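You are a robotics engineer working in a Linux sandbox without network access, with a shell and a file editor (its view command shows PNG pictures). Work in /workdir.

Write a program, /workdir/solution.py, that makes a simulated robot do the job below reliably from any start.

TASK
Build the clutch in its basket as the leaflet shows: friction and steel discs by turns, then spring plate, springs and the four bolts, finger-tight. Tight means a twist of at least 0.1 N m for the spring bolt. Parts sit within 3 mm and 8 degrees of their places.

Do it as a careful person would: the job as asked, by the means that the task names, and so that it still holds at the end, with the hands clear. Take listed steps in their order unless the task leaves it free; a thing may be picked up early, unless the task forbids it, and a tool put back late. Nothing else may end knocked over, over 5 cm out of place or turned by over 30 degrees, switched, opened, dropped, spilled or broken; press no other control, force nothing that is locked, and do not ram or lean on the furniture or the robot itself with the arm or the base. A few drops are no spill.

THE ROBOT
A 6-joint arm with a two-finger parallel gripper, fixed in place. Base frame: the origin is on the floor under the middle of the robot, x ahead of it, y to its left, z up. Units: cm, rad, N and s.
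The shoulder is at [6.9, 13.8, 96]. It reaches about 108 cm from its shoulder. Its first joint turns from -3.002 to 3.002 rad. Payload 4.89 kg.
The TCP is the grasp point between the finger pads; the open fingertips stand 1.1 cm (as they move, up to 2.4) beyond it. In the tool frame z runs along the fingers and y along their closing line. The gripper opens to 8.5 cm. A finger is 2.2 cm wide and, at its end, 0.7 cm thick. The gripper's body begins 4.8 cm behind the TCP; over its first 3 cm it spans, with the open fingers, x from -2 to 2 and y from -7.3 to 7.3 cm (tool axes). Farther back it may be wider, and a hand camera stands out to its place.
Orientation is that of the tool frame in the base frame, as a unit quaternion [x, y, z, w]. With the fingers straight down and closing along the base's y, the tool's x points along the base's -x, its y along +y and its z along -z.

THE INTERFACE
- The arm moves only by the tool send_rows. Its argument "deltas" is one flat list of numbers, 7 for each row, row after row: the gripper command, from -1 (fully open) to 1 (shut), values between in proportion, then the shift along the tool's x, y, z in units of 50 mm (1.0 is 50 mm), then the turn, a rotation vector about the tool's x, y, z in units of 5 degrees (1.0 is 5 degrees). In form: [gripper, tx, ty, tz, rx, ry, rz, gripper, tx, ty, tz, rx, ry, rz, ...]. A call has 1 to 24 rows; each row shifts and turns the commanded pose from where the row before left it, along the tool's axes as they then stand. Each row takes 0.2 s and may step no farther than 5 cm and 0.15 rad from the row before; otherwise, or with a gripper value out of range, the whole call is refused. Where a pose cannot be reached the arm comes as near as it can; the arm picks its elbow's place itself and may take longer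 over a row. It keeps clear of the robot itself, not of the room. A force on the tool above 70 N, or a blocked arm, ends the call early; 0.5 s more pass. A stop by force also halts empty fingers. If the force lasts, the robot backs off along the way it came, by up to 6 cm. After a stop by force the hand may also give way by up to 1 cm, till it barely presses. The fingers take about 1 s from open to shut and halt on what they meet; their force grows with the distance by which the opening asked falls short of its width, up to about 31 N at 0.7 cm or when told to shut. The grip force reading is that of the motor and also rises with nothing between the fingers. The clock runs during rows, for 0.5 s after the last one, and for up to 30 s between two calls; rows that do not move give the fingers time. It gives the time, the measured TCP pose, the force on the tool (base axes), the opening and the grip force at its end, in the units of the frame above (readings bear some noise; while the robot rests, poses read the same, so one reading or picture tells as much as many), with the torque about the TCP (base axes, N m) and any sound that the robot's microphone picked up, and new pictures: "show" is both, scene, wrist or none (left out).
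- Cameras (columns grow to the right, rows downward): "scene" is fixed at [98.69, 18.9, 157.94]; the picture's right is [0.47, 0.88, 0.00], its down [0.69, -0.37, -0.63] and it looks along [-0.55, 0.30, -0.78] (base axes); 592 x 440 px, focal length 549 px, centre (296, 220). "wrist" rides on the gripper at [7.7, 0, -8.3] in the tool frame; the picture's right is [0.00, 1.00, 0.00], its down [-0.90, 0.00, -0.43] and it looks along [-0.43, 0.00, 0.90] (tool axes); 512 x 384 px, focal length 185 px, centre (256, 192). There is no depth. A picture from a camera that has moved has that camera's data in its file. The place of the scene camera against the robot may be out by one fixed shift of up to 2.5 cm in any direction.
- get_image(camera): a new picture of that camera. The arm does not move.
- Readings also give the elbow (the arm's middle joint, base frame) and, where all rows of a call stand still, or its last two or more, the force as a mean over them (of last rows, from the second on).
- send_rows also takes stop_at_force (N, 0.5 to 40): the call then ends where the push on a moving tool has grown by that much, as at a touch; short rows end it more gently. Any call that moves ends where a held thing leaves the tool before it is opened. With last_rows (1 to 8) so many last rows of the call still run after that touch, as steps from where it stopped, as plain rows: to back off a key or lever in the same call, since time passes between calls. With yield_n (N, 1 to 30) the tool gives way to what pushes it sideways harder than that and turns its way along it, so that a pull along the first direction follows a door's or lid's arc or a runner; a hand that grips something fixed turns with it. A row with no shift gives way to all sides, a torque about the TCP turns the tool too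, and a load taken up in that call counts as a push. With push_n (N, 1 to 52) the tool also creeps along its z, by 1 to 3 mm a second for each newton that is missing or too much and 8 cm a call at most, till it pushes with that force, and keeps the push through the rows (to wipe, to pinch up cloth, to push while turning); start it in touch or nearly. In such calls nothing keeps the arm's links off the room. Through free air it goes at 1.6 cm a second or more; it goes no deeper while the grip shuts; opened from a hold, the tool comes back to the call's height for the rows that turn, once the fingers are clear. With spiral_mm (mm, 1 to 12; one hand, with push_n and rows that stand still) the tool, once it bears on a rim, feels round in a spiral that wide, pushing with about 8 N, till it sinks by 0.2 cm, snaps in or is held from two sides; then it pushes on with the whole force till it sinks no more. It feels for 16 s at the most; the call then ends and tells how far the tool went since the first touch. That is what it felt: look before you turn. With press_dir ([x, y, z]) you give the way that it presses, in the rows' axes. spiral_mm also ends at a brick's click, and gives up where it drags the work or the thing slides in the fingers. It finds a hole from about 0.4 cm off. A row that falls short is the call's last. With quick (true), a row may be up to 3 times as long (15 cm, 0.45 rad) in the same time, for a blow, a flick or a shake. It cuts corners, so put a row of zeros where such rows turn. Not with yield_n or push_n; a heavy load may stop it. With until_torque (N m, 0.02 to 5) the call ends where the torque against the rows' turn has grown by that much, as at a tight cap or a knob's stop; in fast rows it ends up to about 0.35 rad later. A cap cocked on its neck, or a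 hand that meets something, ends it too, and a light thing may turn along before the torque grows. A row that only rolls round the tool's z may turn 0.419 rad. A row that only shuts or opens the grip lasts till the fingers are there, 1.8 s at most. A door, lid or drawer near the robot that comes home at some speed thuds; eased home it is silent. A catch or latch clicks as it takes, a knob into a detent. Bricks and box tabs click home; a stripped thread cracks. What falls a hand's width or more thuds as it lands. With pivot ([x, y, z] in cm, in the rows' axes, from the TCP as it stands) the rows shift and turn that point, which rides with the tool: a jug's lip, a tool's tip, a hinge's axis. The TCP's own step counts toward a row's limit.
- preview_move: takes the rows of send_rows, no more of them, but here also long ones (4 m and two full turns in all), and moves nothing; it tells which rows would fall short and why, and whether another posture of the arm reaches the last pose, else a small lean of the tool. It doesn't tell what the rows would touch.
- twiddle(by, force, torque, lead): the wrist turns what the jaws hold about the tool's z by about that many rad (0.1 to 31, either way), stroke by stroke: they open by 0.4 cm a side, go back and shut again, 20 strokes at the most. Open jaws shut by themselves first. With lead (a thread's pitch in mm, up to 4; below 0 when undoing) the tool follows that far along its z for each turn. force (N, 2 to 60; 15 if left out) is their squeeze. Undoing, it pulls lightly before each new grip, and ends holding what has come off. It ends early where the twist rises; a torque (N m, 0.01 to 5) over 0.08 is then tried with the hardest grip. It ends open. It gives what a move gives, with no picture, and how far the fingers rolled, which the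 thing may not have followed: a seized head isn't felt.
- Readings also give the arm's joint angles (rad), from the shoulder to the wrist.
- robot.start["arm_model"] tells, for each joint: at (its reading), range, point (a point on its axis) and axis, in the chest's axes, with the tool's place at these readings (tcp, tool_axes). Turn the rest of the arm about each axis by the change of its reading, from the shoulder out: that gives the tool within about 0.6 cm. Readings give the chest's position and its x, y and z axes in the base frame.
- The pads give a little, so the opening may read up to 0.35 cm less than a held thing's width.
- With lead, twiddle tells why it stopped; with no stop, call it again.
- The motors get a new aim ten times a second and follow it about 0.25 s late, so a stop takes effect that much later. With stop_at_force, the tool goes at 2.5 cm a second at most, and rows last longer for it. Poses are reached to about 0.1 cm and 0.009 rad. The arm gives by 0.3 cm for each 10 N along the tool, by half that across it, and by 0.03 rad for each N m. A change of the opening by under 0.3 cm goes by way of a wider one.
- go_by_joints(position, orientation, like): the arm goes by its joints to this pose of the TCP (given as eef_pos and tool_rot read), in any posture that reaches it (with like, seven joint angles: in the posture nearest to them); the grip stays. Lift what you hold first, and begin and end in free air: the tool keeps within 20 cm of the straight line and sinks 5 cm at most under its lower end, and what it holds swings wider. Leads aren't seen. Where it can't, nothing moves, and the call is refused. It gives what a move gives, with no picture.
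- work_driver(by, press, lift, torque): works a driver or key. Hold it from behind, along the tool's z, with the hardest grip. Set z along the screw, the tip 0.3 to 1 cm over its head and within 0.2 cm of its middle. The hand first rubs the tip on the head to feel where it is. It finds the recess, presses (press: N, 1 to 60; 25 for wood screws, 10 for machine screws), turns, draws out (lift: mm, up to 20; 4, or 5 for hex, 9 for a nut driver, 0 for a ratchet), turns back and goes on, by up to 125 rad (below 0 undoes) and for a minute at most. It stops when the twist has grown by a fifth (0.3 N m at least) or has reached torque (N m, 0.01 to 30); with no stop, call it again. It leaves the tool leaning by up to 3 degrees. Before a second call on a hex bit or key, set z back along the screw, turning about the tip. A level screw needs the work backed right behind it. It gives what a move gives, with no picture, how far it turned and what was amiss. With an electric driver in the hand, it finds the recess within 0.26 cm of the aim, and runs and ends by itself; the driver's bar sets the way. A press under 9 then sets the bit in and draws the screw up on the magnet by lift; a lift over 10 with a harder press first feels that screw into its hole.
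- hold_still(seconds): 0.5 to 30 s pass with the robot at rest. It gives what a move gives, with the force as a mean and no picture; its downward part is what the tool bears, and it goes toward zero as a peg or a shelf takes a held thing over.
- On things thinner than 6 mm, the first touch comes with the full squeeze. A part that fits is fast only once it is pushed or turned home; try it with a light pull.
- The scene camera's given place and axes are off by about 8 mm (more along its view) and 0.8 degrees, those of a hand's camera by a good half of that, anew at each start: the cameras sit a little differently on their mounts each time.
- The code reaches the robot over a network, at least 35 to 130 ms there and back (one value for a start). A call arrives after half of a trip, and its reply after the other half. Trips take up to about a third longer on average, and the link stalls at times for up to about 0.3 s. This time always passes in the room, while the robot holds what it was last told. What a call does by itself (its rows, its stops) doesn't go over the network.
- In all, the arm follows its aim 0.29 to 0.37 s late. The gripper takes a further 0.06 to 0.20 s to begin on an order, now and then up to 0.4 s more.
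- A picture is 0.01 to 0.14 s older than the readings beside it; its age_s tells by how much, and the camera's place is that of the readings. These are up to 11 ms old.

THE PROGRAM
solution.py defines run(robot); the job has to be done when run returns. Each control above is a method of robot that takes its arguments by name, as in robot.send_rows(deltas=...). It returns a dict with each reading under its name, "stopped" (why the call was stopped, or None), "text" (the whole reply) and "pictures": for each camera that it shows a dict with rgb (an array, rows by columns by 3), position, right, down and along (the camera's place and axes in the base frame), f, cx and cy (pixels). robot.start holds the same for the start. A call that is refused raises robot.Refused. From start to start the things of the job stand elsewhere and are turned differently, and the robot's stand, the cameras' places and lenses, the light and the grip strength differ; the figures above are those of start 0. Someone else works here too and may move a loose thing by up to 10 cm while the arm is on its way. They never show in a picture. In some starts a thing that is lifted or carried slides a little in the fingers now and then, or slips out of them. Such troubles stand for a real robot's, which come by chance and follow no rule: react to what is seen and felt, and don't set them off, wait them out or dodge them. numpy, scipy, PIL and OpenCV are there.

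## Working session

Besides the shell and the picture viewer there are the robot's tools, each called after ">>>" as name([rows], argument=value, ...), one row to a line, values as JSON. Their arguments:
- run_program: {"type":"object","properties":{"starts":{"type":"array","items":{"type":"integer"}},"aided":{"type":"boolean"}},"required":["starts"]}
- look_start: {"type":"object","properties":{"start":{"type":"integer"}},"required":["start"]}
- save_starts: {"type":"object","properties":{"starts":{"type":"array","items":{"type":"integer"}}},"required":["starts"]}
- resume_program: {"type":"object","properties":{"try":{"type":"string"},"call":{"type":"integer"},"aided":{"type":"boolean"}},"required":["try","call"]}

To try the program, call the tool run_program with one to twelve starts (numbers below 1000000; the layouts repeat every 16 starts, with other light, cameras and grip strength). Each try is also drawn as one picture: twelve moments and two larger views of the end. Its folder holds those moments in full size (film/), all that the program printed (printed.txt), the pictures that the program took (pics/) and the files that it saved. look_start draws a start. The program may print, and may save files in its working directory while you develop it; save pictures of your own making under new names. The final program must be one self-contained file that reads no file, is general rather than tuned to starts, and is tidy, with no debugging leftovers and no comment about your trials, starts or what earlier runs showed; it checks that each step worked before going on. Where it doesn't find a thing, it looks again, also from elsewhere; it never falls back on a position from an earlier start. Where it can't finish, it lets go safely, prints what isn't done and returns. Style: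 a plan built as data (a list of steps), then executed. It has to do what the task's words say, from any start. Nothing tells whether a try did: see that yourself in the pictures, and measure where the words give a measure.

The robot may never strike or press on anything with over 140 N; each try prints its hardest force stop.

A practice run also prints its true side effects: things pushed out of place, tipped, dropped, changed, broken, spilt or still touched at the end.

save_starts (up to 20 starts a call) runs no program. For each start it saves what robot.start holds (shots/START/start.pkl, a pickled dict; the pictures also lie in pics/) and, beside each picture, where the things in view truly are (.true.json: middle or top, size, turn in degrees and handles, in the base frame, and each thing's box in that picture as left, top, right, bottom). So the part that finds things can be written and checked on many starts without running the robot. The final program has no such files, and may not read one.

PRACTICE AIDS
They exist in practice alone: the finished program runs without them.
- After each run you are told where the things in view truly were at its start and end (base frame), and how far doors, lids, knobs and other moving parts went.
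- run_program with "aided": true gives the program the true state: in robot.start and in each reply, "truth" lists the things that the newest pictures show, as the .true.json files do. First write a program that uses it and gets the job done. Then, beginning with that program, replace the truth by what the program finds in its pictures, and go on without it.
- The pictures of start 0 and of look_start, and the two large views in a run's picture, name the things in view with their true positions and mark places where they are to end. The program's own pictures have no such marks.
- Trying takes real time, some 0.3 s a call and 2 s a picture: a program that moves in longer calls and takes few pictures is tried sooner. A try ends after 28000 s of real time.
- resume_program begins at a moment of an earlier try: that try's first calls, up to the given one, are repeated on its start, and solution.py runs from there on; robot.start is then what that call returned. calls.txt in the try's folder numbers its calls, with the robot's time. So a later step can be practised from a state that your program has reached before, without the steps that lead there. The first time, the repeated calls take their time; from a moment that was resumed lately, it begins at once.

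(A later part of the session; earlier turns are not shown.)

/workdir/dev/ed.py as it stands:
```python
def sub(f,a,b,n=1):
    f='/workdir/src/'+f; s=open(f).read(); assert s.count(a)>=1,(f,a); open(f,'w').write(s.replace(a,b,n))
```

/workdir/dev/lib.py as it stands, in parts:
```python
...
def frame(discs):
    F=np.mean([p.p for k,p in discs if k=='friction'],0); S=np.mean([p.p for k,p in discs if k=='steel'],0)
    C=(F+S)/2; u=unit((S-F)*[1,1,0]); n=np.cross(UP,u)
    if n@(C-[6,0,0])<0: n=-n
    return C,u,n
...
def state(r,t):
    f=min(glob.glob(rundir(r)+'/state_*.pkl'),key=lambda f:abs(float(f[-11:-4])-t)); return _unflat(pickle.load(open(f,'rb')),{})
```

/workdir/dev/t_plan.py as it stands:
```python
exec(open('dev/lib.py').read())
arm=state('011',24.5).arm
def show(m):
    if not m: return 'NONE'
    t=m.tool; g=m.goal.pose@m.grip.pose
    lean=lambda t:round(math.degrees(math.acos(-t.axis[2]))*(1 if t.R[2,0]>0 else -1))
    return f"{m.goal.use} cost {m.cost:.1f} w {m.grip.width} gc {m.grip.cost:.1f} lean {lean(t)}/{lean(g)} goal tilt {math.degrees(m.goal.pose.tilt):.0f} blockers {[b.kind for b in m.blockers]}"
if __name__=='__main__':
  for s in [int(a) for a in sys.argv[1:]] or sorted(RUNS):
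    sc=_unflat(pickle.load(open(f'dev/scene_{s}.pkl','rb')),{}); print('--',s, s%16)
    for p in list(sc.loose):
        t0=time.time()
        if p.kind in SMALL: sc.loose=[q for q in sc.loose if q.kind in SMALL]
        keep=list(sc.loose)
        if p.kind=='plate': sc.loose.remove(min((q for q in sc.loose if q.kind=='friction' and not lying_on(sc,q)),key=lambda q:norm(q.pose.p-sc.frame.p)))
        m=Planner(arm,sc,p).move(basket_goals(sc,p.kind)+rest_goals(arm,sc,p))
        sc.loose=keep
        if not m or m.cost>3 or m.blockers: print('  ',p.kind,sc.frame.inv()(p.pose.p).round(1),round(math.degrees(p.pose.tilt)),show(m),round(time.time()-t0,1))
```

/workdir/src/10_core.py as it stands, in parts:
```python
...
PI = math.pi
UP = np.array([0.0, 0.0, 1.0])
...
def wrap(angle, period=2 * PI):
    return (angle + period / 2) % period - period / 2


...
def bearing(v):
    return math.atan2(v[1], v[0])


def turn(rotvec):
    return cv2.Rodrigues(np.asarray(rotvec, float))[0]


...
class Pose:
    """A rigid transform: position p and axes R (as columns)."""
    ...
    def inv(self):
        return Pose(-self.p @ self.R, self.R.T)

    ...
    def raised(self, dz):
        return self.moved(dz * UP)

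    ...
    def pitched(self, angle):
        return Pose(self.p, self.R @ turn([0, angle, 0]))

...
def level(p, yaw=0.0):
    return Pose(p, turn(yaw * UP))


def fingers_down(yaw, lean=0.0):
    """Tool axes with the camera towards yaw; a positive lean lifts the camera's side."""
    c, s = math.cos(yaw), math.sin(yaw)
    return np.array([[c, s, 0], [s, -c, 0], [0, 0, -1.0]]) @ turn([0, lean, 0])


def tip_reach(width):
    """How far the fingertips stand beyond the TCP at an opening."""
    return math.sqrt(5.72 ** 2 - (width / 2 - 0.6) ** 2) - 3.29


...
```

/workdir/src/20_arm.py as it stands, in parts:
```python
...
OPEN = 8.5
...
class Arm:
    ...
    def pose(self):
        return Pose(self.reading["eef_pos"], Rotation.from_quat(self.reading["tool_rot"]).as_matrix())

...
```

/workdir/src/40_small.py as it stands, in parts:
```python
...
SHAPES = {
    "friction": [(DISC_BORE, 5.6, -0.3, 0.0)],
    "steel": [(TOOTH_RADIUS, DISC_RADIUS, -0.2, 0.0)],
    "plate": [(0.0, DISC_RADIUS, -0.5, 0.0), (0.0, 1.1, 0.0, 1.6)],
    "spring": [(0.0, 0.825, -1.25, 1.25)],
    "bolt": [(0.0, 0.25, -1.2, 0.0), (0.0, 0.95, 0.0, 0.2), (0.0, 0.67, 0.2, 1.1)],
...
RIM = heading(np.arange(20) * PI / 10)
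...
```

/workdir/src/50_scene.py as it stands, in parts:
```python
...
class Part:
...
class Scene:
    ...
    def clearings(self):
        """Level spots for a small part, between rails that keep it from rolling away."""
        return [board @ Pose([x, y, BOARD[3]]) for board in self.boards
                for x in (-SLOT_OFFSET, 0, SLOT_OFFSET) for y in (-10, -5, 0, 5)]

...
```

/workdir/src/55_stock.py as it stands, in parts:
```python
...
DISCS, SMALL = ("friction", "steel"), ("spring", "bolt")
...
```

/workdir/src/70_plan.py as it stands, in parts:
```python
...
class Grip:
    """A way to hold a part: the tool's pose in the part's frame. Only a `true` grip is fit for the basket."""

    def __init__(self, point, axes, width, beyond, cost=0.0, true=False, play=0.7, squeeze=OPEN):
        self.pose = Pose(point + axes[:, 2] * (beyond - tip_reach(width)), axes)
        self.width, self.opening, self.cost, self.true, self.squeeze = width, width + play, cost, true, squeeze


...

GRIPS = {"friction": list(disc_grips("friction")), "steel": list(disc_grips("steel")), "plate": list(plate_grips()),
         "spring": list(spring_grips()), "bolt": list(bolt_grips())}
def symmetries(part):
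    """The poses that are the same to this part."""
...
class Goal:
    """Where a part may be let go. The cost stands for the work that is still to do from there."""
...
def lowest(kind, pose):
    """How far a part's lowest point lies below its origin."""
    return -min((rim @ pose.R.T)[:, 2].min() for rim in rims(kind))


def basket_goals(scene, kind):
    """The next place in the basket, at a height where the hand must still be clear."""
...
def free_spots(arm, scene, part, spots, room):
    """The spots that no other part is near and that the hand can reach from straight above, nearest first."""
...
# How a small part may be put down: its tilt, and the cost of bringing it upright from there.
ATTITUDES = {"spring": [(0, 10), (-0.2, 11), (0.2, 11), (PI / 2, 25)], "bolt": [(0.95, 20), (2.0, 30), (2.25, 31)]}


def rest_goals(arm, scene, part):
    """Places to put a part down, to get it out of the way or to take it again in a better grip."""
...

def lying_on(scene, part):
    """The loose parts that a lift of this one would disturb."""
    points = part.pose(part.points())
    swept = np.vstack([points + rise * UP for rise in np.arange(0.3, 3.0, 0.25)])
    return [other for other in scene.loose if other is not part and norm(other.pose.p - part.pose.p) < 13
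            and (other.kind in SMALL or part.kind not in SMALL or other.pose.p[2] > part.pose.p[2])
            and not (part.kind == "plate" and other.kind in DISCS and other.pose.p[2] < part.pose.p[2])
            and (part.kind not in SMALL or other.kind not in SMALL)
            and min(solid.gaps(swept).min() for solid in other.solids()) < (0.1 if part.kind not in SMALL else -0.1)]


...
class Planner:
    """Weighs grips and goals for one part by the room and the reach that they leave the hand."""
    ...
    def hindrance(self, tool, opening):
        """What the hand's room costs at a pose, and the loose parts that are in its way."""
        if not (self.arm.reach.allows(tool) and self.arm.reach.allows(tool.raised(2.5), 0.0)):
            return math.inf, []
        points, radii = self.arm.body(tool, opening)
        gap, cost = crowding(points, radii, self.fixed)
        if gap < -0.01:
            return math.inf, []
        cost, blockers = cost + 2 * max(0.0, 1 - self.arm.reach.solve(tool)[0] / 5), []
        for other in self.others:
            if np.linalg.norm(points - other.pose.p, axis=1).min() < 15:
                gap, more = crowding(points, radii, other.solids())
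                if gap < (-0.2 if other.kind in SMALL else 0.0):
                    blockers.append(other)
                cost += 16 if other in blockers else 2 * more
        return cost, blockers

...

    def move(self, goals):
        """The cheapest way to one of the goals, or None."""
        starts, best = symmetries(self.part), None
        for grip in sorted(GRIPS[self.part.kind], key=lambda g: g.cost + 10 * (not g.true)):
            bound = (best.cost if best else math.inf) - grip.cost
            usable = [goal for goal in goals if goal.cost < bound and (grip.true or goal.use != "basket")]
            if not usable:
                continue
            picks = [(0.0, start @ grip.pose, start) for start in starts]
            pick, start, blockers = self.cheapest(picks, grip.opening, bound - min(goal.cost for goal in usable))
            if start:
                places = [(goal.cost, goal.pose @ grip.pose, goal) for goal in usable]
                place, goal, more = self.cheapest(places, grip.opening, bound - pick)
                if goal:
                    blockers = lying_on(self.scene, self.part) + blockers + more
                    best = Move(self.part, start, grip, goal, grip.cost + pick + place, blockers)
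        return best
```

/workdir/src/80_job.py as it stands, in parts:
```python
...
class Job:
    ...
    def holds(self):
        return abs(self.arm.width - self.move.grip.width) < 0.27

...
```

```bash
cd /workdir && python3 - <<'E'
exec(open('dev/ed.py').read())
sub('70_plan.py','''cost=0.0, true=False, play=0.7, squeeze=OPEN):
        self.pose = Pose(point + axes[:, 2] * (beyond - tip_reach(width)), axes)
        self.width, self.opening, self.cost, self.true, self.squeeze = width, width + play, cost, true, squeeze
''','''cost=0.0, true=False, play=0.7, squeeze=OPEN, slack=0.27):
        self.pose = Pose(point + axes[:, 2] * (beyond - tip_reach(width)), axes)
        self.width, self.opening, self.squeeze, self.slack = width, width + play, squeeze, slack
        self.cost, self.true = cost, true
''')
sub('70_plan.py','''GRIPS = {"friction"''','''def rough_grips(part):
    """From any side, on as much of a small part as can be reached; the part may turn as the fingers shut."""
    points = np.vstack([radius * RIM + z * UP for _, radius, bottom, top in SHAPES[part.kind]
                        for z in np.linspace(bottom, top, 6)])
    for yaw, lean, aside, depth in itertools.product(
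            np.arange(24) * PI / 12, (0, -0.3, 0.3, -0.6, 0.6), (0, -0.5, 0.5, -1, 1, -1.5, 1.5), (0.8, 0.6)):
        axes = part.pose.R.T @ fingers_down(yaw, lean)
        x, y, z = (points @ axes).T
        between = np.abs(x - aside) < 1.1
        if between.any() and np.ptp(x[between]) > 0.55:
            tips = z[between].min() + depth * min(np.ptp(z[between]), 1.7)
            y = y[between & (z < tips + 0.2)]
            yield Grip(axes @ [aside, (y.max() + y.min()) / 2, tips], axes, np.ptp(y), 0.0,
                       3 * abs(aside) + 2 * np.ptp(y) - 5 * depth + 4, play=0.5, slack=np.ptp(y) - 0.2)


GRIPS = {"friction"''')
sub('70_plan.py','''ATTITUDES = {"spring": [(0, 10), (-0.2, 11), (0.2, 11), (PI / 2, 25)], "bolt": [(0.95, 20), (2.0, 30), (2.25, 31)]}
''','''ATTITUDES = {"spring": [(0, 10), (-0.2, 11), (0.2, 11), (PI / 2, 25)],
             "bolt": [(0.95, 20), (2.0, 30), (2.25, 31), (0, 35)]}
''')
sub('70_plan.py','''def lying_on(''','''def dump_goals(arm, scene, part):
    """Clear spots where a small part can be left tilted just as it is."""
    poses = [Pose(spot.p, turn(yaw * UP) @ part.pose.R) for yaw in np.arange(8) * PI / 4
             for spot in free_spots(arm, scene, part, scene.clearings(), 3.0)[:5]]
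    return [Goal(pose.raised(lowest(part.kind, pose) + 0.2), 36, "rest") for pose in poses]


def lying_on(''')
sub('70_plan.py','cost += 16 if other in blockers else 2 * more','cost += 16 - 10 * max(gap, -1) if other in blockers else 2 * more')
sub('70_plan.py','''    def move(self, goals):
        """The cheapest way to one of the goals, or None."""
        starts, best = symmetries(self.part), None
        for grip in sorted(GRIPS[self.part.kind], key=lambda g: g.cost + 10 * (not g.true)):
''','''    def move(self, goals):
        """The cheapest way to one of the goals, or else just out of a tight spot; None if there is neither."""
        part = self.part
        best = self.weigh(GRIPS[part.kind], symmetries(part), goals, None)
        if part.kind in SMALL and (not best or best.cost > 36):
            best = self.weigh(rough_grips(part), [part.pose], dump_goals(self.arm, self.scene, part), best)
        return best

    def weigh(self, grips, starts, goals, best):
        for grip in sorted(grips, key=lambda g: g.cost + 10 * (not g.true)):
''')
sub('80_job.py','abs(self.arm.width - self.move.grip.width) < 0.27','abs(self.arm.width - self.move.grip.width) < self.move.grip.slack')
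E
cat > dev/t_hard.py <<'E'
exec(open('dev/t_plan.py').read().split("if __name__")[0])
def fix(sc):
    sc.misses=[]; return sc
if __name__=='__main__':
  for r,t in (('027_start52',500),('027_start53',600),('027_start60',1800)):
    j=state(r,t); sc=fix(j.scene); print(r,[(p.kind) for p in sc.fitted][8:])
    if r.endswith('60'): sc.loose=[Part('bolt',level(sc.frame([0.1,3.4,5.8+0.87]),math.radians(y)).pitched(tl)) for y,tl in ((-44,1.05),)]
    for p in sc.loose:
        if p.kind=='spring' or r.endswith('60'):
            t0=time.time(); m=Planner(j.arm,sc,p).move(basket_goals(sc,p.kind)+rest_goals(j.arm,sc,p))
            print('  ',p.kind,sc.frame.inv()(p.pose.p).round(1),round(math.degrees(p.pose.tilt)),round(math.degrees(wrap(bearing(p.pose.axis)-sc.frame.yaw))),show(m),round(time.time()-t0,1))
E
python3 dev/t_hard.py
```

```text
027_start52 ['spring', 'spring']
   spring [-4.9 -8.9  0.8] 90 -89 rest cost 38.2 w 1.65 gc 0.8 lean -20/59 goal tilt 11 blockers ['spring'] 9.6
   spring [-7.4 -9.7  0.8] 90 90 rest cost 37.5 w 1.65 gc 1.3 lean -35/44 goal tilt 11 blockers ['spring'] 10.5
027_start53 ['spring', 'spring', 'spring']
   spring [-8.7 -5.6  0.8] 90 -70 rest cost 43.7 w 2.9112821974522287 gc 7.3 lean 0/0 goal tilt 90 blockers [] 9.7
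027_start60 ['spring', 'spring', 'spring', 'spring', 'bolt', 'bolt', 'bolt']Traceback (most recent call last):
  File "/workdir/dev/t_hard.py", line 11, in <module>
    print('  ',p.kind,sc.frame.inv()(p.pose.p).round(1),round(math.degrees(p.pose.tilt)),round(math.degrees(wrap(bearing(p.pose.axis)-sc.frame.yaw))),show(m),round(time.time()-t0,1))
                                                                                                                                                      ~~~~^^^
  File "<string>", line 7, in show
  File "<string>", line 6, in <lambda>
ValueError: math domain error
```

```bash
cd /workdir && wc -l src/*.py && cat src/70_plan.py
```

```text
   31 src/05_dev.py
  197 src/10_core.py
   49 src/15_hand.py
  207 src/20_arm.py
  258 src/30_rings.py
   53 src/35_basket.py
  174 src/40_small.py
   65 src/45_flat.py
  127 src/50_scene.py
  138 src/55_stock.py
   58 src/60_survey.py
  245 src/70_plan.py
  266 src/80_job.py
  203 src/90_main.py
 2071 total


# ---------------------------------------------------------------- choosing grips and places

class Grip:
    """A way to hold a part: the tool's pose in the part's frame. Only a `true` grip is fit for the basket."""

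    def __init__(self, point, axes, width, beyond, cost=0.0, true=False, play=0.7, squeeze=OPEN, slack=0.27):
        self.pose = Pose(point + axes[:, 2] * (beyond - tip_reach(width)), axes)
        self.width, self.opening, self.squeeze, self.slack = width, width + play, squeeze, slack
        self.cost, self.true = cost, true


def disc_grips(kind):
    """Across the ring, at a tab or between tabs or teeth, so that the fingers can pass between the posts."""
    holds = [(0.0, 4.45, 1.42)] if kind == "steel" else [(0.0, 4.97, 1.95), (PI / 6, 4.57, 1.22)]
    stances = [(0, 0.55, 0.0), (0, 0.35, 1.5), (0, 0.02, 5.0), (-0.35, 0.35, 0.0), (0.35, 0.35, 0.0)]
    for (angle, radius, width), (lean, depth, cost), skew, side in itertools.product(
            holds, stances, (0, -0.06, 0.06, -0.12, 0.12), (-1, 1)):
        yield Grip(radius * heading(angle + skew) - THICKNESS[kind] * UP,
                   fingers_down(angle + skew + side * PI / 2, lean), width, depth,
                   cost + 10 * abs(skew), not lean, 0.7, 0.6 if depth > 0.1 else 0.3)


def plate_grips():
    """By the knob; leaning fingers reach farther."""
    for yaw, lean in itertools.product(np.arange(4) * PI / 8, (0, -0.25, 0.25, -0.5, 0.5, -0.75, 0.75, -0.95, 0.95)):
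        axes = fingers_down(yaw, lean)
        point = (0.3 + 1.1 * abs(math.sin(lean))) * UP + 0.7 * axes[:, 2] * [1, 1, 0]
        yield Grip(point, axes, 2.2, 0.0, abs(lean), not yaw and not lean, 1.0)


def side_grips(height, width, pitches):
    """Across a round part, with the fingers pointing along its axis or at an angle to it."""
    for pitch, yaw, aside, beyond in itertools.product(pitches, (0, PI), (0, -0.55, 0.55), (0.55, 0.3)):
        axes = turn([0, pitch, 0]) @ fingers_down(yaw)
        yield Grip(height * UP + aside * axes[:, 0], axes, width, beyond, abs(aside) + 3 * (0.55 - beyond))


def end_grips(middle, length):
    """From end to end of a lying part."""
    for yaw, aside in itertools.product((0, PI), (0, -0.55, 0.55)):
        axes = turn([PI / 2, 0, 0]) @ fingers_down(yaw)
        yield Grip(middle * UP + aside * axes[:, 0], axes, length, 0.3, 3.0 + abs(aside), play=0.6)


def spring_grips():
    for height, aside in itertools.product((0.0, 0.5), (0.0, -0.45, 0.45)):
        yield Grip(np.array([aside, 0, height]), fingers_down(0), 1.65, 0.0, 2 * (height + abs(aside)), True, 0.9)
    yield from side_grips(0.15, 1.65, -np.radians([20, 35, 45, 55, 70, 90]))
    yield from end_grips(0.0, 2.5)


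def bolt_grips():
    yield Grip(0.35 * UP, fingers_down(0), 1.33, 0.0, 0.0, True, 0.8)
    yield from side_grips(0.1, 1.9, -np.radians([15, 30, 45, 60, 75, 90, 105, 120, 135, 150, 180]))
    yield from end_grips(-0.05, 2.3)


def rough_grips(part):
    """From any side, on as much of a small part as can be reached; the part may turn as the fingers shut."""
    points = np.vstack([radius * RIM + z * UP for _, radius, bottom, top in SHAPES[part.kind]
                        for z in np.linspace(bottom, top, 6)])
    for yaw, lean, aside, depth in itertools.product(
            np.arange(24) * PI / 12, (0, -0.3, 0.3, -0.6, 0.6), (0, -0.5, 0.5, -1, 1, -1.5, 1.5), (0.8, 0.6)):
        axes = part.pose.R.T @ fingers_down(yaw, lean)
        x, y, z = (points @ axes).T
        between = np.abs(x - aside) < 1.1
        if between.any() and np.ptp(x[between]) > 0.55:
            tips = z[between].min() + depth * min(np.ptp(z[between]), 1.7)
            y = y[between & (z < tips + 0.2)]
            yield Grip(axes @ [aside, (y.max() + y.min()) / 2, tips], axes, np.ptp(y), 0.0,
                       3 * abs(aside) + 2 * np.ptp(y) - 5 * depth + 4, play=0.5, slack=np.ptp(y) - 0.2)


GRIPS = {"friction": list(disc_grips("friction")), "steel": list(disc_grips("steel")), "plate": list(plate_grips()),
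         "spring": list(spring_grips()), "bolt": list(bolt_grips())}


def symmetries(part):
    """The poses that are the same to this part."""
    if part.kind not in SMALL:
        return [part.pose.spun(angle) for angle in np.arange(0, 2 * PI - 0.01, PITCH[part.kind])]
    axes = [part.pose.axis] + [-part.pose.axis] * (part.kind == "spring" and part.pose.tilt > 1.0)
    poses = [level(part.pose.p, bearing(axis)).pitched(math.acos(np.clip(axis[2], -1, 1))) for axis in axes]
    return [pose.spun(angle) for pose in poses for angle in np.arange(24) * PI / 12]


class Goal:
    """Where a part may be let go. The cost stands for the work that is still to do from there."""

    def __init__(self, pose, cost, use):
        self.pose, self.cost, self.use = pose, cost, use


def lowest(kind, pose):
    """How far a part's lowest point lies below its origin."""
    return -min((rim @ pose.R.T)[:, 2].min() for rim in rims(kind))


def basket_goals(scene, kind):
    """The next place in the basket, at a height where the hand must still be clear."""
    if kind in SMALL:
        post = next(p for p in scene.frame(POSTS) if not scene.fitted_at(kind, p))
        place, step = level(post + (POST_TOP + {"spring": -1.25, "bolt": 0.8}[kind]) * UP, scene.frame.yaw), PI / 12
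    else:
        place, step = scene.frame.raised(WALL_TOP + (0.3 if kind == "plate" else 1.45)), PITCH[kind]
    return [Goal(place.spun(angle), 0.0, "basket") for angle in np.arange(0, 2 * PI - 0.01, step)]


def free_spots(arm, scene, part, spots, room):
    """The spots that no other part is near and that the hand can reach from straight above, nearest first."""
    others = [solid for other in scene.loose if other is not part for solid in other.solids()]
    footprint = np.vstack([np.zeros((1, 3))] + [share * room * RIM for share in (0.4, 0.7, 1.0)])
    column = np.vstack([footprint + z * UP for z in np.arange(-1, 3.1, 0.4)])
    spots = [spot for spot in spots if all(solid.gaps(spot.p + column).min() > 0.3 for solid in others)
             and arm.reach.solve(Pose(spot.p + 6 * UP, fingers_down(0)))[0] > 6]
    return sorted(spots, key=lambda spot: norm(spot.p - part.pose.p) + norm(spot.p - scene.frame.p))


# How a small part may be put down: its tilt, and the cost of bringing it upright from there.
ATTITUDES = {"spring": [(0, 10), (-0.2, 11), (0.2, 11), (PI / 2, 25)],
             "bolt": [(0.95, 20), (2.0, 30), (2.25, 31), (0, 35)]}


def rest_goals(arm, scene, part):
    """Places to put a part down, to get it out of the way or to take it again in a better grip."""
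    kind, goals = part.kind, []
    if kind not in SMALL:
        for rank, slot in enumerate(free_spots(arm, scene, part, scene.slots(), 6.0)):
            if norm(slot.p - part.pose.p) > 2:
                goals += [Goal(slot.raised(THICKNESS[kind]).spun(angle), 10 + 0.3 * rank, "rest")
                          for angle in np.arange(12) * PI / 6]
        return goals
    yaws = np.arange(12) * PI / 6
    if kind == "bolt":
        for rank, hole in enumerate(free_spots(arm, scene, part, scene.holes(), 1.2)[:2]):
            goals += [Goal(hole.raised(0.65).spun(yaw), 10 + 0.3 * rank, "hole") for yaw in yaws]
    for rank, spot in enumerate(free_spots(arm, scene, part, scene.clearings(), 3.0)[:5]):
        for (tilt, cost), yaw in itertools.product(ATTITUDES[kind], yaws):
            pose = spot.spun(yaw).pitched(tilt)
            goals.append(Goal(pose.raised(lowest(kind, pose)), cost + 0.1 * rank, "rest"))
    return goals


def dump_goals(arm, scene, part):
    """Clear spots where a small part can be left tilted just as it is."""
    poses = [Pose(spot.p, turn(yaw * UP) @ part.pose.R) for yaw in np.arange(8) * PI / 4
             for spot in free_spots(arm, scene, part, scene.clearings(), 3.0)[:5]]
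    return [Goal(pose.raised(lowest(part.kind, pose) + 0.2), 36, "rest") for pose in poses]


def lying_on(scene, part):
    """The loose parts that a lift of this one would disturb."""
    points = part.pose(part.points())
    swept = np.vstack([points + rise * UP for rise in np.arange(0.3, 3.0, 0.25)])
    return [other for other in scene.loose if other is not part and norm(other.pose.p - part.pose.p) < 13
            and (other.kind in SMALL or part.kind not in SMALL or other.pose.p[2] > part.pose.p[2])
            and not (part.kind == "plate" and other.kind in DISCS and other.pose.p[2] < part.pose.p[2])
            and (part.kind not in SMALL or other.kind not in SMALL)
            and min(solid.gaps(swept).min() for solid in other.solids()) < (0.1 if part.kind not in SMALL else -0.1)]


class Move:
    """One part's way from where it lies (`start`, one of its symmetries) to a goal, in one grip."""

    def __init__(self, part, start, grip, goal, cost, blockers):
        self.part, self.start, self.grip, self.goal, self.cost, self.blockers = part, start, grip, goal, cost, blockers

    @property
    def tool(self):
        return self.start @ self.grip.pose


class Planner:
    """Weighs grips and goals for one part by the room and the reach that they leave the hand."""

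    def __init__(self, arm, scene, part):
        self.arm, self.scene, self.part = arm, scene, part
        self.fixed = scene.fixtures() + scene.fence()
        self.others = [other for other in scene.loose if other is not part]

    def awkwardness(self, tool):
        lean = math.acos(np.clip(-tool.axis[2], -1, 1))
        if lean > 1.15 or abs(tool.R[2, 1]) > 0.55:
            return math.inf
        cost = lean ** 2 + 4 * tool.R[2, 1] ** 2 + 0.25 * (1 + tool.R[:, 0] @ self.scene.frame.R[:, 1])
        for miss in self.scene.misses:
            turned = np.r_[tool.axis - miss.axis, np.cross(tool.R[:, 1], miss.R[:, 1])]
            apart = np.r_[(tool.p - miss.p) / 0.6, turned / 0.3]
            cost += 8 * math.exp(-apart @ apart)
        return cost

    def hindrance(self, tool, opening):
        """What the hand's room costs at a pose, and the loose parts that are in its way."""
        if not (self.arm.reach.allows(tool) and self.arm.reach.allows(tool.raised(2.5), 0.0)):
            return math.inf, []
        points, radii = self.arm.body(tool, opening)
        gap, cost = crowding(points, radii, self.fixed)
        if gap < -0.01:
            return math.inf, []
        cost, blockers = cost + 2 * max(0.0, 1 - self.arm.reach.solve(tool)[0] / 5), []
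        for other in self.others:
            if np.linalg.norm(points - other.pose.p, axis=1).min() < 15:
                gap, more = crowding(points, radii, other.solids())
                if gap < (-0.2 if other.kind in SMALL else 0.0):
                    blockers.append(other)
                cost += 16 - 10 * max(gap, -1) if other in blockers else 2 * more
        return cost, blockers

    def cheapest(self, options, opening, bound=math.inf):
        """Of (cost, tool pose, item), the item that is best in all, as (cost, item, blockers)."""
        best = bound, None, []
        rated = [(cost + self.awkwardness(tool), tool, item) for cost, tool, item in options]
        for base, tool, item in sorted(rated, key=lambda option: option[0]):
            if base >= best[0]:
                break
            cost, blockers = self.hindrance(tool, opening)
            if base + cost < best[0]:
                best = base + cost, item, blockers
        return best

    def move(self, goals):
        """The cheapest way to one of the goals, or else just out of a tight spot; None if there is neither."""
        part = self.part
        best = self.weigh(GRIPS[part.kind], symmetries(part), goals, None)
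        if part.kind in SMALL and (not best or best.cost > 36):
            best = self.weigh(rough_grips(part), [part.pose], dump_goals(self.arm, self.scene, part), best)
        return best

    def weigh(self, grips, starts, goals, best):
        for grip in sorted(grips, key=lambda g: g.cost + 10 * (not g.true)):
            bound = (best.cost if best else math.inf) - grip.cost
            usable = [goal for goal in goals if goal.cost < bound and (grip.true or goal.use != "basket")]
            if not usable:
                continue
            picks = [(0.0, start @ grip.pose, start) for start in starts]
            pick, start, blockers = self.cheapest(picks, grip.opening, bound - min(goal.cost for goal in usable))
            if start:
                places = [(goal.cost, goal.pose @ grip.pose, goal) for goal in usable]
                place, goal, more = self.cheapest(places, grip.opening, bound - pick)
                if goal:
                    blockers = lying_on(self.scene, self.part) + blockers + more
                    best = Move(self.part, start, grip, goal, grip.cost + pick + place, blockers)
        return best
```

```bash
cd /workdir && cat src/80_job.py src/90_main.py
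```

```text
# ---------------------------------------------------------------- handling parts

SAFE_HEIGHT = 10.3

# Where the hand camera looks when parts are sought again: x, y and yaw in the scene's frame.
ROUNDS = [[(-30, -2, -0.5), (-20, -16, 0.3), (-6, -4, -1.3), (-4, -20, -0.4), (10, -20, 0.5), (5, -4, 1.3),
           (22, -14, 0.6), (27, -3, -0.4)],
          [(33, -14, -0.6), (24, 0, 0.7), (14, -22, -0.8), (4, -10, 0.0), (0, 3, 1.5), (-9, -20, 0.9),
           (-8, 0, -1.5), (-22, 0, 0.6), (-32, -14, -0.3)]]


class Job:
    """The arm, the scene and the move under way; `held` is the held part's pose in the tool frame."""

    def __init__(self, robot):
        self.arm = Arm(robot)
        self.scene = self.move = self.held = None
        self.stale, self.searches = False, 0

    # ---- getting about and looking

    def travel(self, goal, **options):
        """Goes to a pose, crossing the bench with everything above the tallest part."""
        arm, hanging = self.arm, tip_reach(0)
        for pose in [arm.aim] + arm.line(arm.aim, goal, 1000)[::-3]:
            points, radii = arm.body(pose, max(arm.width, arm.opening))
            hanging = max(hanging, pose.p[2] - (points[:, 2] - radii).min())
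            if self.held:
                load = pose @ self.held
                hanging = max(hanging, pose.p[2] - load.p[2] + lowest(self.move.part.kind, load))
        arm.go(*arm.route(goal, self.scene.z + SAFE_HEIGHT + hanging), **options)

    def look(self, goal):
        self.travel(goal, rest=2, show="wrist")
        return self.arm.picture()

    def look_at(self, point, yaw, aside=0.0, heights=(8.5, 10.5, 13.0)):
        """A picture of a point, from the lowest of the heights that leaves the hand room."""
        arm, solids = self.arm, self.scene.solids() + self.scene.fence()
        for height in heights:
            goal = arm.viewpoint(point, self.scene.z + height, yaw, aside=aside)
            if crowding(*arm.body(goal, arm.opening), solids)[0] > 1.8:
                break
        return self.look(goal)

    def search(self):
        """Looks the bench over again, each time from other places."""
        scene, shift = self.scene, 2.5 * heading(2.4 * self.searches)
        self.arm.opening = OPEN
        views = [self.look_at(scene.frame(shift + [x, y, 1]), scene.frame.yaw - PI / 2 + yaw, heights=[14.0])
                 for x, y, yaw in ROUNDS[self.searches % len(ROUNDS)]]
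        take_stock(scene, views)
        self.stale, self.searches = False, self.searches + 1
        LOG('search', self.arm.reading['time'], {k: sum(p.kind == k for p in scene.loose) for k in STOCK})  # DEV

    def above(self, move):
        """The gripping pose, raised until the fingers are over the part and its neighbours."""
        part, tool = move.part, move.tool
        top = max(part.pose(part.points())[:, 2].max() + 0.8, self.scene.z + 5.0)
        return self.arm.within_reach(tool.raised(top - tool(finger_points(2.0))[:, 2].min()))

    def inspect(self, move):
        """Looks closely at the part from two or three sides and updates its pose."""
        part, tool = move.part, move.tool
        self.arm.opening = move.grip.opening
        yaw, upright = bearing(tool.R[:, 0]), tool.axis[2] < -0.95
        side = math.copysign(0.6, (part.pose.p - self.arm.aim.p) @ tool.R[:, 1])
        sights = [(0, side)] + [(0, -side)] * (part.kind in SMALL or not upright) + [(1.3, side)] * (not upright)
        views = [self.look_at(part.pose.p, yaw + angle, aside) for angle, aside in sights]
        if upright:
            views.append(self.look(self.above(move)))
        pose, seen = refit(self.scene, views, part)
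        if not seen:
            self.stale = True
            raise Trouble(f"the {NAMES[part.kind]} is not where it was")
        part.pose = pose

    # ---- choosing what to take

    def choose(self, parts, wanted):
        """The best move of one of the parts towards the basket (if wanted) or out of the way."""
        arm, scene, moves = self.arm, self.scene, []

        def handiness(part):
            return len(lying_on(scene, part)), part.pose.tilt > 0.3, norm(part.pose.p - scene.frame.p)

        for part in sorted(parts, key=handiness):
            goals = rest_goals(arm, scene, part) + (basket_goals(scene, part.kind) if wanted else [])
            move = Planner(arm, scene, part).move(goals)
            if move and move.cost < 5 and not move.blockers:
                return move
            moves += [move] if move else []
        return min(moves, key=lambda move: move.cost + 16 * len(move.blockers), default=None)

    def next_move(self, kind):
        """Plans, looks at the part in question and plans again with what was seen."""
        scene = self.scene
        if self.stale or not scene.loose_of(kind):
            self.search()
        parts, wanted, inspected = scene.loose_of(kind), True, []
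        if not parts and kind in DISCS:
            parts, wanted = scene.loose_of("plate"), False
        if scene.strays():
            parts = scene.strays()[:1]
            wanted = parts[0].kind == kind
        for _ in range(8):
            move = self.choose(parts, wanted)
            if not move:
                break
            LOG('plan', self.arm.reading['time'], move.part.kind, scene.frame.inv()(move.part.pose.p).round(1), move.goal.use, round(move.cost, 1), 'w', move.grip.width, 'lean', round(math.degrees(math.acos(min(1, -move.tool.axis[2])))), round(math.degrees(math.acos(min(1, -(move.goal.pose @ move.grip.pose).axis[2])))), 'tilt', round(math.degrees(move.goal.pose.tilt)), [b.kind for b in move.blockers])  # DEV
            if move.blockers:
                parts, wanted = move.blockers, False
            elif move.part in inspected:
                return move
            else:
                self.inspect(move)
                parts, inspected = [move.part], inspected + [move.part]
        self.stale = True
        raise Trouble(f"no {NAMES[kind]} can be taken")

    # ---- taking, carrying and letting go

    def widest_opening(self, move):
        """The fingers open wider than the grip needs where that brings them no nearer to anything else."""
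        openings, solids = move.grip.opening + np.array([0.0, 0.4, 0.8]), self.scene.solids(move.part)
        gaps = np.array([crowding(*self.arm.body(move.tool, opening), solids)[0] for opening in openings])
        return float(openings[gaps > min(0.3, gaps[0] - 0.03)].max())

    def take(self, move):
        """Grips the part and lifts it."""
        arm, grip, tool, over = self.arm, move.grip, move.tool, self.above(move)
        arm.opening = self.widest_opening(move)
        self.travel(over, rest=2)
        arm.settle(over, across=0.1, upward=0.3, tries=3)
        stopped = arm.move(tool.moved(arm.aim.p - over.p), step=0.45, stop_at_force=4)
        if stopped and arm.pose.p[2] > tool.p[2] + 0.3:
            self.scene.misses.append(tool)
            raise Trouble(f"the fingers met something above the {NAMES[move.part.kind]}")
        arm.settle(tool, across=0.2, upward=0.08, tries=2)
        arm.set_grip(grip.width - grip.squeeze)
        LOG('  took', (arm.pose.p - tool.p).round(2), arm.width)  # DEV
        self.move = move
        self.check_hold()
        self.held = arm.pose.inv() @ move.start
        self.held.p[1] = grip.pose.inv().p[1]
        self.scene.loose.remove(move.part)
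        arm.go(arm.within_reach(arm.aim.raised(2.0)), step=0.7)

    def holds(self):
        return abs(self.arm.width - self.move.grip.width) < self.move.grip.slack

    def check_hold(self):
        if not self.holds():
            raise Trouble(f"the {NAMES[self.move.part.kind]} is not held as it should be")

    def measure_hold(self, view):
        """Finds how the part really sits in the fingers, where it may have slid."""
        self.check_hold()
        kind, pose = self.move.part.kind, view.tool @ self.held
        if kind in SMALL:
            blots = blots_of(self.scene, [view], Part(kind, pose), in_hand=True)
            blots[0].free = cv2.erode(blots[0].free, np.ones((3, 5), np.uint8))
            fitted, share = fit_blots(blots, pose, (0.1, 1e-5, 1e-5, 1e-5, 1e-5, 1e-5), axes=view.tool.R)
            least = 0.25 if self.move.grip.true else 0.0
        else:
            fitted, share = fit_flat([view], kind, pose, (0.08, 0.08, 0.05, 0.02, 0.02), known=True)
            if share < 0.7:
                loose = fit_flat([view], kind, pose, (0.5, 0.5, 0.3, 0.15, 0.15))
                fitted, share = loose if loose[1] > share + 0.1 else (fitted, share)
                fitted = fitted.spun(-round(wrap(fitted.yaw - pose.yaw) / PITCH[kind]) * PITCH[kind])
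            least = 0.35
        change = pose.inv() @ fitted  # DEV
        LOG('  in hand', change.p.round(2), np.degrees(rotvec_of(change.R)).round(1), round(share, 2), self.arm.width)  # DEV
        if share < least:
            raise Trouble(f"the {NAMES[kind]} has shifted in the fingers")
        self.held = view.tool.inv() @ fitted

    def poise(self, pose, rise):
        """Brings the held part to a pose, measuring it again on the way down from `rise` above."""
        arm = self.arm
        self.measure_hold(self.look(arm.within_reach(pose.raised(rise) @ self.held.inv())))
        tools = [pose.raised(more) @ self.held.inv() for more in (0.0, 0.25, 0.5)]
        tool = next((t for t in tools if crowding(*arm.body(t, arm.width), self.scene.fixtures())[0] > 0.1), None)
        if not tool or not arm.reach.allows(tool, 0.2):
            raise Trouble(f"the {NAMES[self.move.part.kind]} sits askew in the fingers")
        arm.go(tool, step=1.2, rest=2)
        arm.settle(tool, self.held.p, upward=0.2)

    def height_over(self, z):
        return self.arm.pose(self.held.p)[2] - z

    def lower(self, z, force=4.0):
        """Lowers the held part until it touches or its origin is at z."""
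        self.arm.move(self.arm.aim.raised(-self.height_over(z)), step=0.25, stop_at_force=force)

    def feel_in(self, z, force, slack=0.3):
        """Lowers the held part to z, feeling for the way where it meets a rim; tells whether it got there."""
        self.lower(z - 0.2)
        for spiral in ({}, {"spiral_mm": 3}, {}, {"spiral_mm": 5}, {}):
            LOG('  lowered', round(self.height_over(z), 2), self.arm.reading['force'])  # DEV
            if self.height_over(z) < slack:
                break
            self.check_hold()
            self.arm.press(force, **spiral)
            LOG('  press', spiral, [l for l in self.arm.reading['text'].splitlines() if 'first touch' in l])  # DEV
        return self.height_over(z) < slack + 0.08

    def release(self):
        """Opens the fingers and lifts them clear; gives the part's pose as it was let go."""
        arm, pose = self.arm, self.arm.pose @ self.held
        self.check_hold()
        self.held = None
        arm.set_grip(arm.width + 0.65)
        arm.go(arm.within_reach(arm.aim.raised(3.0)), step=1.0)
        return pose

    def put_down(self, goal):
        """Leaves the held part at a goal outside the basket."""
        scene, kind = self.scene, self.move.part.kind
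        if goal.use == "hole":
            self.poise(goal.pose.raised(0.9), 2.0)
            self.feel_in(goal.pose.p[2], 4, 0.25)
        else:
            self.poise(goal.pose.raised(0.6), 3.0)
            self.lower(goal.pose.p[2] - 0.3, 3.0)
        pose = self.release()
        scene.loose.append(Part(kind, at_rest(scene, kind, pose.raised(-0.65 * (goal.use == "hole")))))
        self.stale |= kind == "plate" and sum(part.kind in DISCS for part in scene.loose + scene.fitted) < 7

    def fetch(self, kind):
        """Ends with a part of this kind in a grip that is fit for the basket; gives its goal there."""
        for _ in range(8):
            SAVE(self)  # DEV
            self.take(self.next_move(kind))
            if self.move.goal.use == "basket":
                return self.move.goal.pose
            self.put_down(self.move.goal)
        raise Trouble(f"no {NAMES[kind]} could be brought into a good grip")

    def free_hand(self):
        """Sets down what is still held, opens the fingers and rises clear of the work."""
        arm, scene = self.arm, self.scene
        if not scene:
            return
        if self.held and self.holds():
            part = Part(self.move.part.kind, arm.pose @ self.held)
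            options = [(goal.cost, goal.pose @ self.held.inv(), goal)
                       for goal in rest_goals(arm, scene, part) if goal.use == "rest"]
            goal = Planner(arm, scene, part).cheapest(options, arm.width + 0.7)[1]
            if goal:
                tool = goal.pose @ self.held.inv()
                self.travel(arm.within_reach(tool.raised(4)))
                arm.move(tool.raised(-0.5), step=0.4, stop_at_force=3)
        self.stale |= self.held is not None
        self.held = None
        if arm.opening < arm.width + 0.1 or arm.opening < 1.0:
            arm.set_grip(max(arm.width + 0.7, 2.0))
        arm.move(arm.within_reach(arm.aim.raised(2.0)), step=0.7)
        arm.move(arm.within_reach(arm.aim.at_height(max(arm.aim.p[2], scene.z + SAFE_HEIGHT + 3))), step=2.5)

    def withdraw(self):
        self.free_hand()
        self.arm.opening = OPEN
        self.arm.go(self.arm.within_reach(self.arm.aim.raised(10.0)))


# ---------------------------------------------------------------- the steps

BOLT_PITCH_MM, THREAD_START, THREAD_ANGLE = 1.1, 0.72, 40.0
LEAST_TWIST, FIRM_TWIST = 0.115, 0.2  # N m


def find_work(job):
    job.scene, views = survey(job.arm)
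    take_stock(job.scene, views)
    LOG('stock', {k: sum(p.kind == k for p in job.scene.loose) for k in STOCK})  # DEV


def next_seat(scene, kind):
    """The next part of this kind as it is to sit in the basket."""
    pose = basket_goals(scene, kind)[0].pose
    stack = scene.z + FLOOR + sum(THICKNESS.get(part.kind, 0) for part in scene.fitted)
    return Part(kind, pose.at_height(scene.z + POST_TOP if kind == "bolt" else stack + lowest(kind, pose)))


def looks_fitted(job, seat):
    """Whether the hand camera sees the plate's outline or another part's colour at its seat."""
    scene, kind = job.scene, seat.kind
    view = job.look_at(seat.pose.p, bearing(job.arm.aim.R[:, 0]), heights=[13.0])
    if kind == "plate":
        pose, share = fit_plate([view], seat.pose, (0.1, 0.1, 0.2, 0.02, 0.02), True, scene.hider(None, seat.pose.p))
        LOG('  looks', round(share, 2), (pose.p - seat.pose.p).round(2))  # DEV
        return share > 0.35 and norm(pose.p - seat.pose.p) < 0.6
    radius, height = {"spring": (0.7, 1.15), "bolt": (0.75, 0.2)}.get(kind, (4.65, 0.0))
    points = seat.pose(radius * heading(repeated(36, [0])) + height * UP)
    pixels = view.project(points)
    if kind in SMALL:
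        share = np.mean(view.sample(tint(view, kind), pixels) > 0)
    else:
        pixels = pixels[view.sees(pixels) & ~scene.hider(None, seat.pose.p)(view, points)]
        brown = np.mean(chroma(view.sample(view.rgb, pixels))[0] > 0.25)
        share = brown if kind == "friction" else 1 - brown
    LOG('  looks', round(share, 2), len(pixels))  # DEV
    return share > 0.6


def press_stack(job, top):
    """Feels for the top of the stack on both sides of the hub and works a hanging disc home."""
    arm, scene, width = job.arm, job.scene, 8.25
    arm.opening = width
    starts = [Pose(scene.frame([0, 0, WALL_TOP + 1.0 + tip_reach(width)]), fingers_down(scene.frame.yaw + k * PI / 2))
              for k in range(4)]
    start = max(filter(arm.reach.allows, starts), key=lambda pose: pose.R[:, 0] @ arm.aim.R[:, 0])
    job.travel(start, rest=2)
    arm.settle(start, across=0.08, upward=0.3, tries=4)
    target = max(top, scene.z + 4.75) + tip_reach(width)
    for wiggle in (0.05, 0.1, 0.15, 0):
        arm.move(arm.aim.at_height(target - 0.2), step=0.3, stop_at_force=4)
        LOG('  stack', round(arm.pose.p[2] - target, 2))  # DEV
        seated = arm.pose.p[2] < target + 0.22
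        if seated or not wiggle:
            break
        arm.press(5, [arm.aim.spun(wiggle * k) for k in (0.5, 1, 0.5, 0, -0.5, -1, -0.5, 0)])
    arm.go(arm.aim.at_height(scene.z + SAFE_HEIGHT + tip_reach(0)), step=2.5)
    return seated


def lay_disc(job, seat):
    """Lowers a disc past the posts until its tabs or teeth are engaged, and lets it sink onto the stack."""
    job.poise(job.fetch(seat.kind), 2.7)
    job.lower(job.scene.z + HUB_TOP, 3.0)
    job.release()


def slide_on(job, seat):
    """Brings the plate or a spring down over the posts."""
    goal = job.fetch(seat.kind)
    job.poise(goal.at_height(job.scene.z + POST_TOP + 0.35 + lowest(seat.kind, goal)), 1.5)
    if not job.feel_in(seat.pose.p[2], 8):
        raise Trouble(f"the {NAMES[seat.kind]} does not slide onto its place")
    job.release()


def screw_in(job, seat):
    """Sets a bolt into its post and turns it tight."""
    goal, z = job.fetch(seat.kind), seat.pose.p[2]
    job.poise(goal.at_height(z + 0.35 + lowest(seat.kind, goal)), 1.5)
    if not job.feel_in(z + THREAD_START, 6, 0.06):
        raise Trouble("the bolt does not enter its post")
    SAVE(job)  # DEV
    held, job.held = job.held, None
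    tighten(job, seat, held)


def head_height(job, seat):
    """Feels with shut fingers how far a bolt's head stands above its seat."""
    arm, width = job.arm, 0.4
    target = seat.pose.p[2] + SHAPES["bolt"][-1][-1] + tip_reach(width)
    arm.go(arm.aim.at_height(target + 1.5), step=1.0)
    arm.set_grip(width)
    arm.move(arm.aim.at_height(target - 0.3), step=0.25, stop_at_force=3)
    height = arm.pose.p[2] - target
    arm.go(arm.aim.raised(2.5), step=1.0)
    return height


def snug(arm):
    """Turns the bolt on with the hardest grip until it is firm or its head pries the fingers open; gives the twist."""
    flats_back = math.ceil(max(0.0, arm.reach.solve(arm.aim)[2] - 0.3) / (PI / 3))
    arm.go(arm.aim.spun(-flats_back * PI / 3))
    arm.set_grip(0.0)
    twists = [0.0] * 3
    for _ in range(36):
        arm.send([arm.aim.spun(0.07)])
        twists.append(arm.twist())
        if twists[-1] > FIRM_TWIST or twists[-3] > max(LEAST_TWIST, *twists[-2:]):
            break
    LOG('  snug', arm.reading['grasp_force'], arm.width, np.round(twists[3:], 2).tolist())  # DEV
    arm.set_grip(GRIPS["bolt"][0].opening)
    return max(twists)


def tighten(job, seat, held):
    """Runs the bolt between the fingers down its thread, tightens it and checks that its head is on the post."""
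    arm, job.stale = job.arm, True
    start, home, angle = arm.pose.p[2], seat.pose.p[2] + held.p[2] + 0.05, 0.0
    for _ in range(5):
        rolled, stopped = arm.twiddle(min(THREAD_ANGLE - angle, 31), BOLT_PITCH_MM, FIRM_TWIST)
        angle += rolled
        height = max(home, start - angle / (2 * PI) * BOLT_PITCH_MM / 10)
        arm.settle(arm.aim.at_height(height), across=0.2, upward=0.07, tries=3)
        if stopped or angle > THREAD_ANGLE - 1:
            break
    twist, height = snug(arm), head_height(job, seat)
    LOG('  tight', round(twist, 3), round(height, 2))  # DEV
    if twist < LEAST_TWIST or height > THREAD_START / 2:
        raise Trouble("the bolt does not screw home")
    job.stale = False


def retighten(job, seat):
    """Takes a bolt that already stands in its post between the fingers and turns it tight."""
    arm, grip = job.arm, GRIPS["bolt"][0]
    options = [(0.0, start @ grip.pose, start) for start in symmetries(seat)]
    start = Planner(arm, job.scene, seat).cheapest(options, grip.opening)[1]
    if not start:
        raise Trouble("the bolt in the post cannot be reached")
    tool, arm.opening = start @ grip.pose, grip.opening
    job.travel(tool.raised(3.0), rest=2)
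    arm.settle(tool.raised(3.0), upward=0.3)
    arm.move(arm.aim.raised(-3.0), step=0.3, stop_at_force=3)
    arm.settle(tool.raised(0.05), across=0.2, upward=0.07, tries=3)
    tighten(job, seat, grip.pose.inv())


def in_seat(job, seat):
    """Whether the part is seen, and a disc also felt, in its seat."""
    return looks_fitted(job, seat) and (seat.kind not in DISCS or press_stack(job, seat.pose.p[2]))


def fit_part(job, kind, insert):
    """Fits the next part of a kind, unless one that got away has already found the seat."""
    seat = next_seat(job.scene, kind)
    if job.stale and in_seat(job, seat):
        if kind == "bolt":
            retighten(job, seat)
    else:
        insert(job, seat)
        if not in_seat(job, seat):
            job.stale = True
            raise Trouble(f"the {NAMES[kind]} is not in its place")
    job.scene.fitted.append(seat)


# Each step: what it is called, its action and the action's arguments.
PLAN = [
    ("find the work", find_work, ()),
    *[(f"{NAMES[kind]} (layer {k + 1})", fit_part, (kind, lay_disc)) for k, kind in enumerate((DISCS * 4)[:7])],
    ("spring plate", fit_part, ("plate", slide_on)),
    *[(f"spring {k + 1}", fit_part, ("spring", slide_on)) for k in range(4)],
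    *[(f"bolt {k + 1}", fit_part, ("bolt", screw_in)) for k in range(4)],
]


def carry_out(job, name, action, arguments):
    """Tries a step until it is done, looking the bench over again when a second go fails too."""
    for attempt in range(7):
        try:
            if attempt:
                job.free_hand()
            action(job, *arguments)
            return True
        except Exception as trouble:
            print(f"{name}: {trouble}")
            TRACE('## trouble:', trouble)  # DEV
            if not isinstance(trouble, Trouble): import traceback; print(traceback.format_exc())  # DEV
            job.stale |= attempt > 0
    return False


def run(robot):
    job, steps = Job(robot), list(PLAN)
    if RESUME: job = LOAD(robot); steps = steps[len(job.scene.fitted) + 1:]  # DEV
    while steps and carry_out(job, *steps[0]):
        steps.pop(0)
    carry_out(job, "clearing the hand", Job.withdraw, ())
    print("Not done: " + ", ".join(name for name, _, _ in steps) if steps else "The clutch is built.")
```

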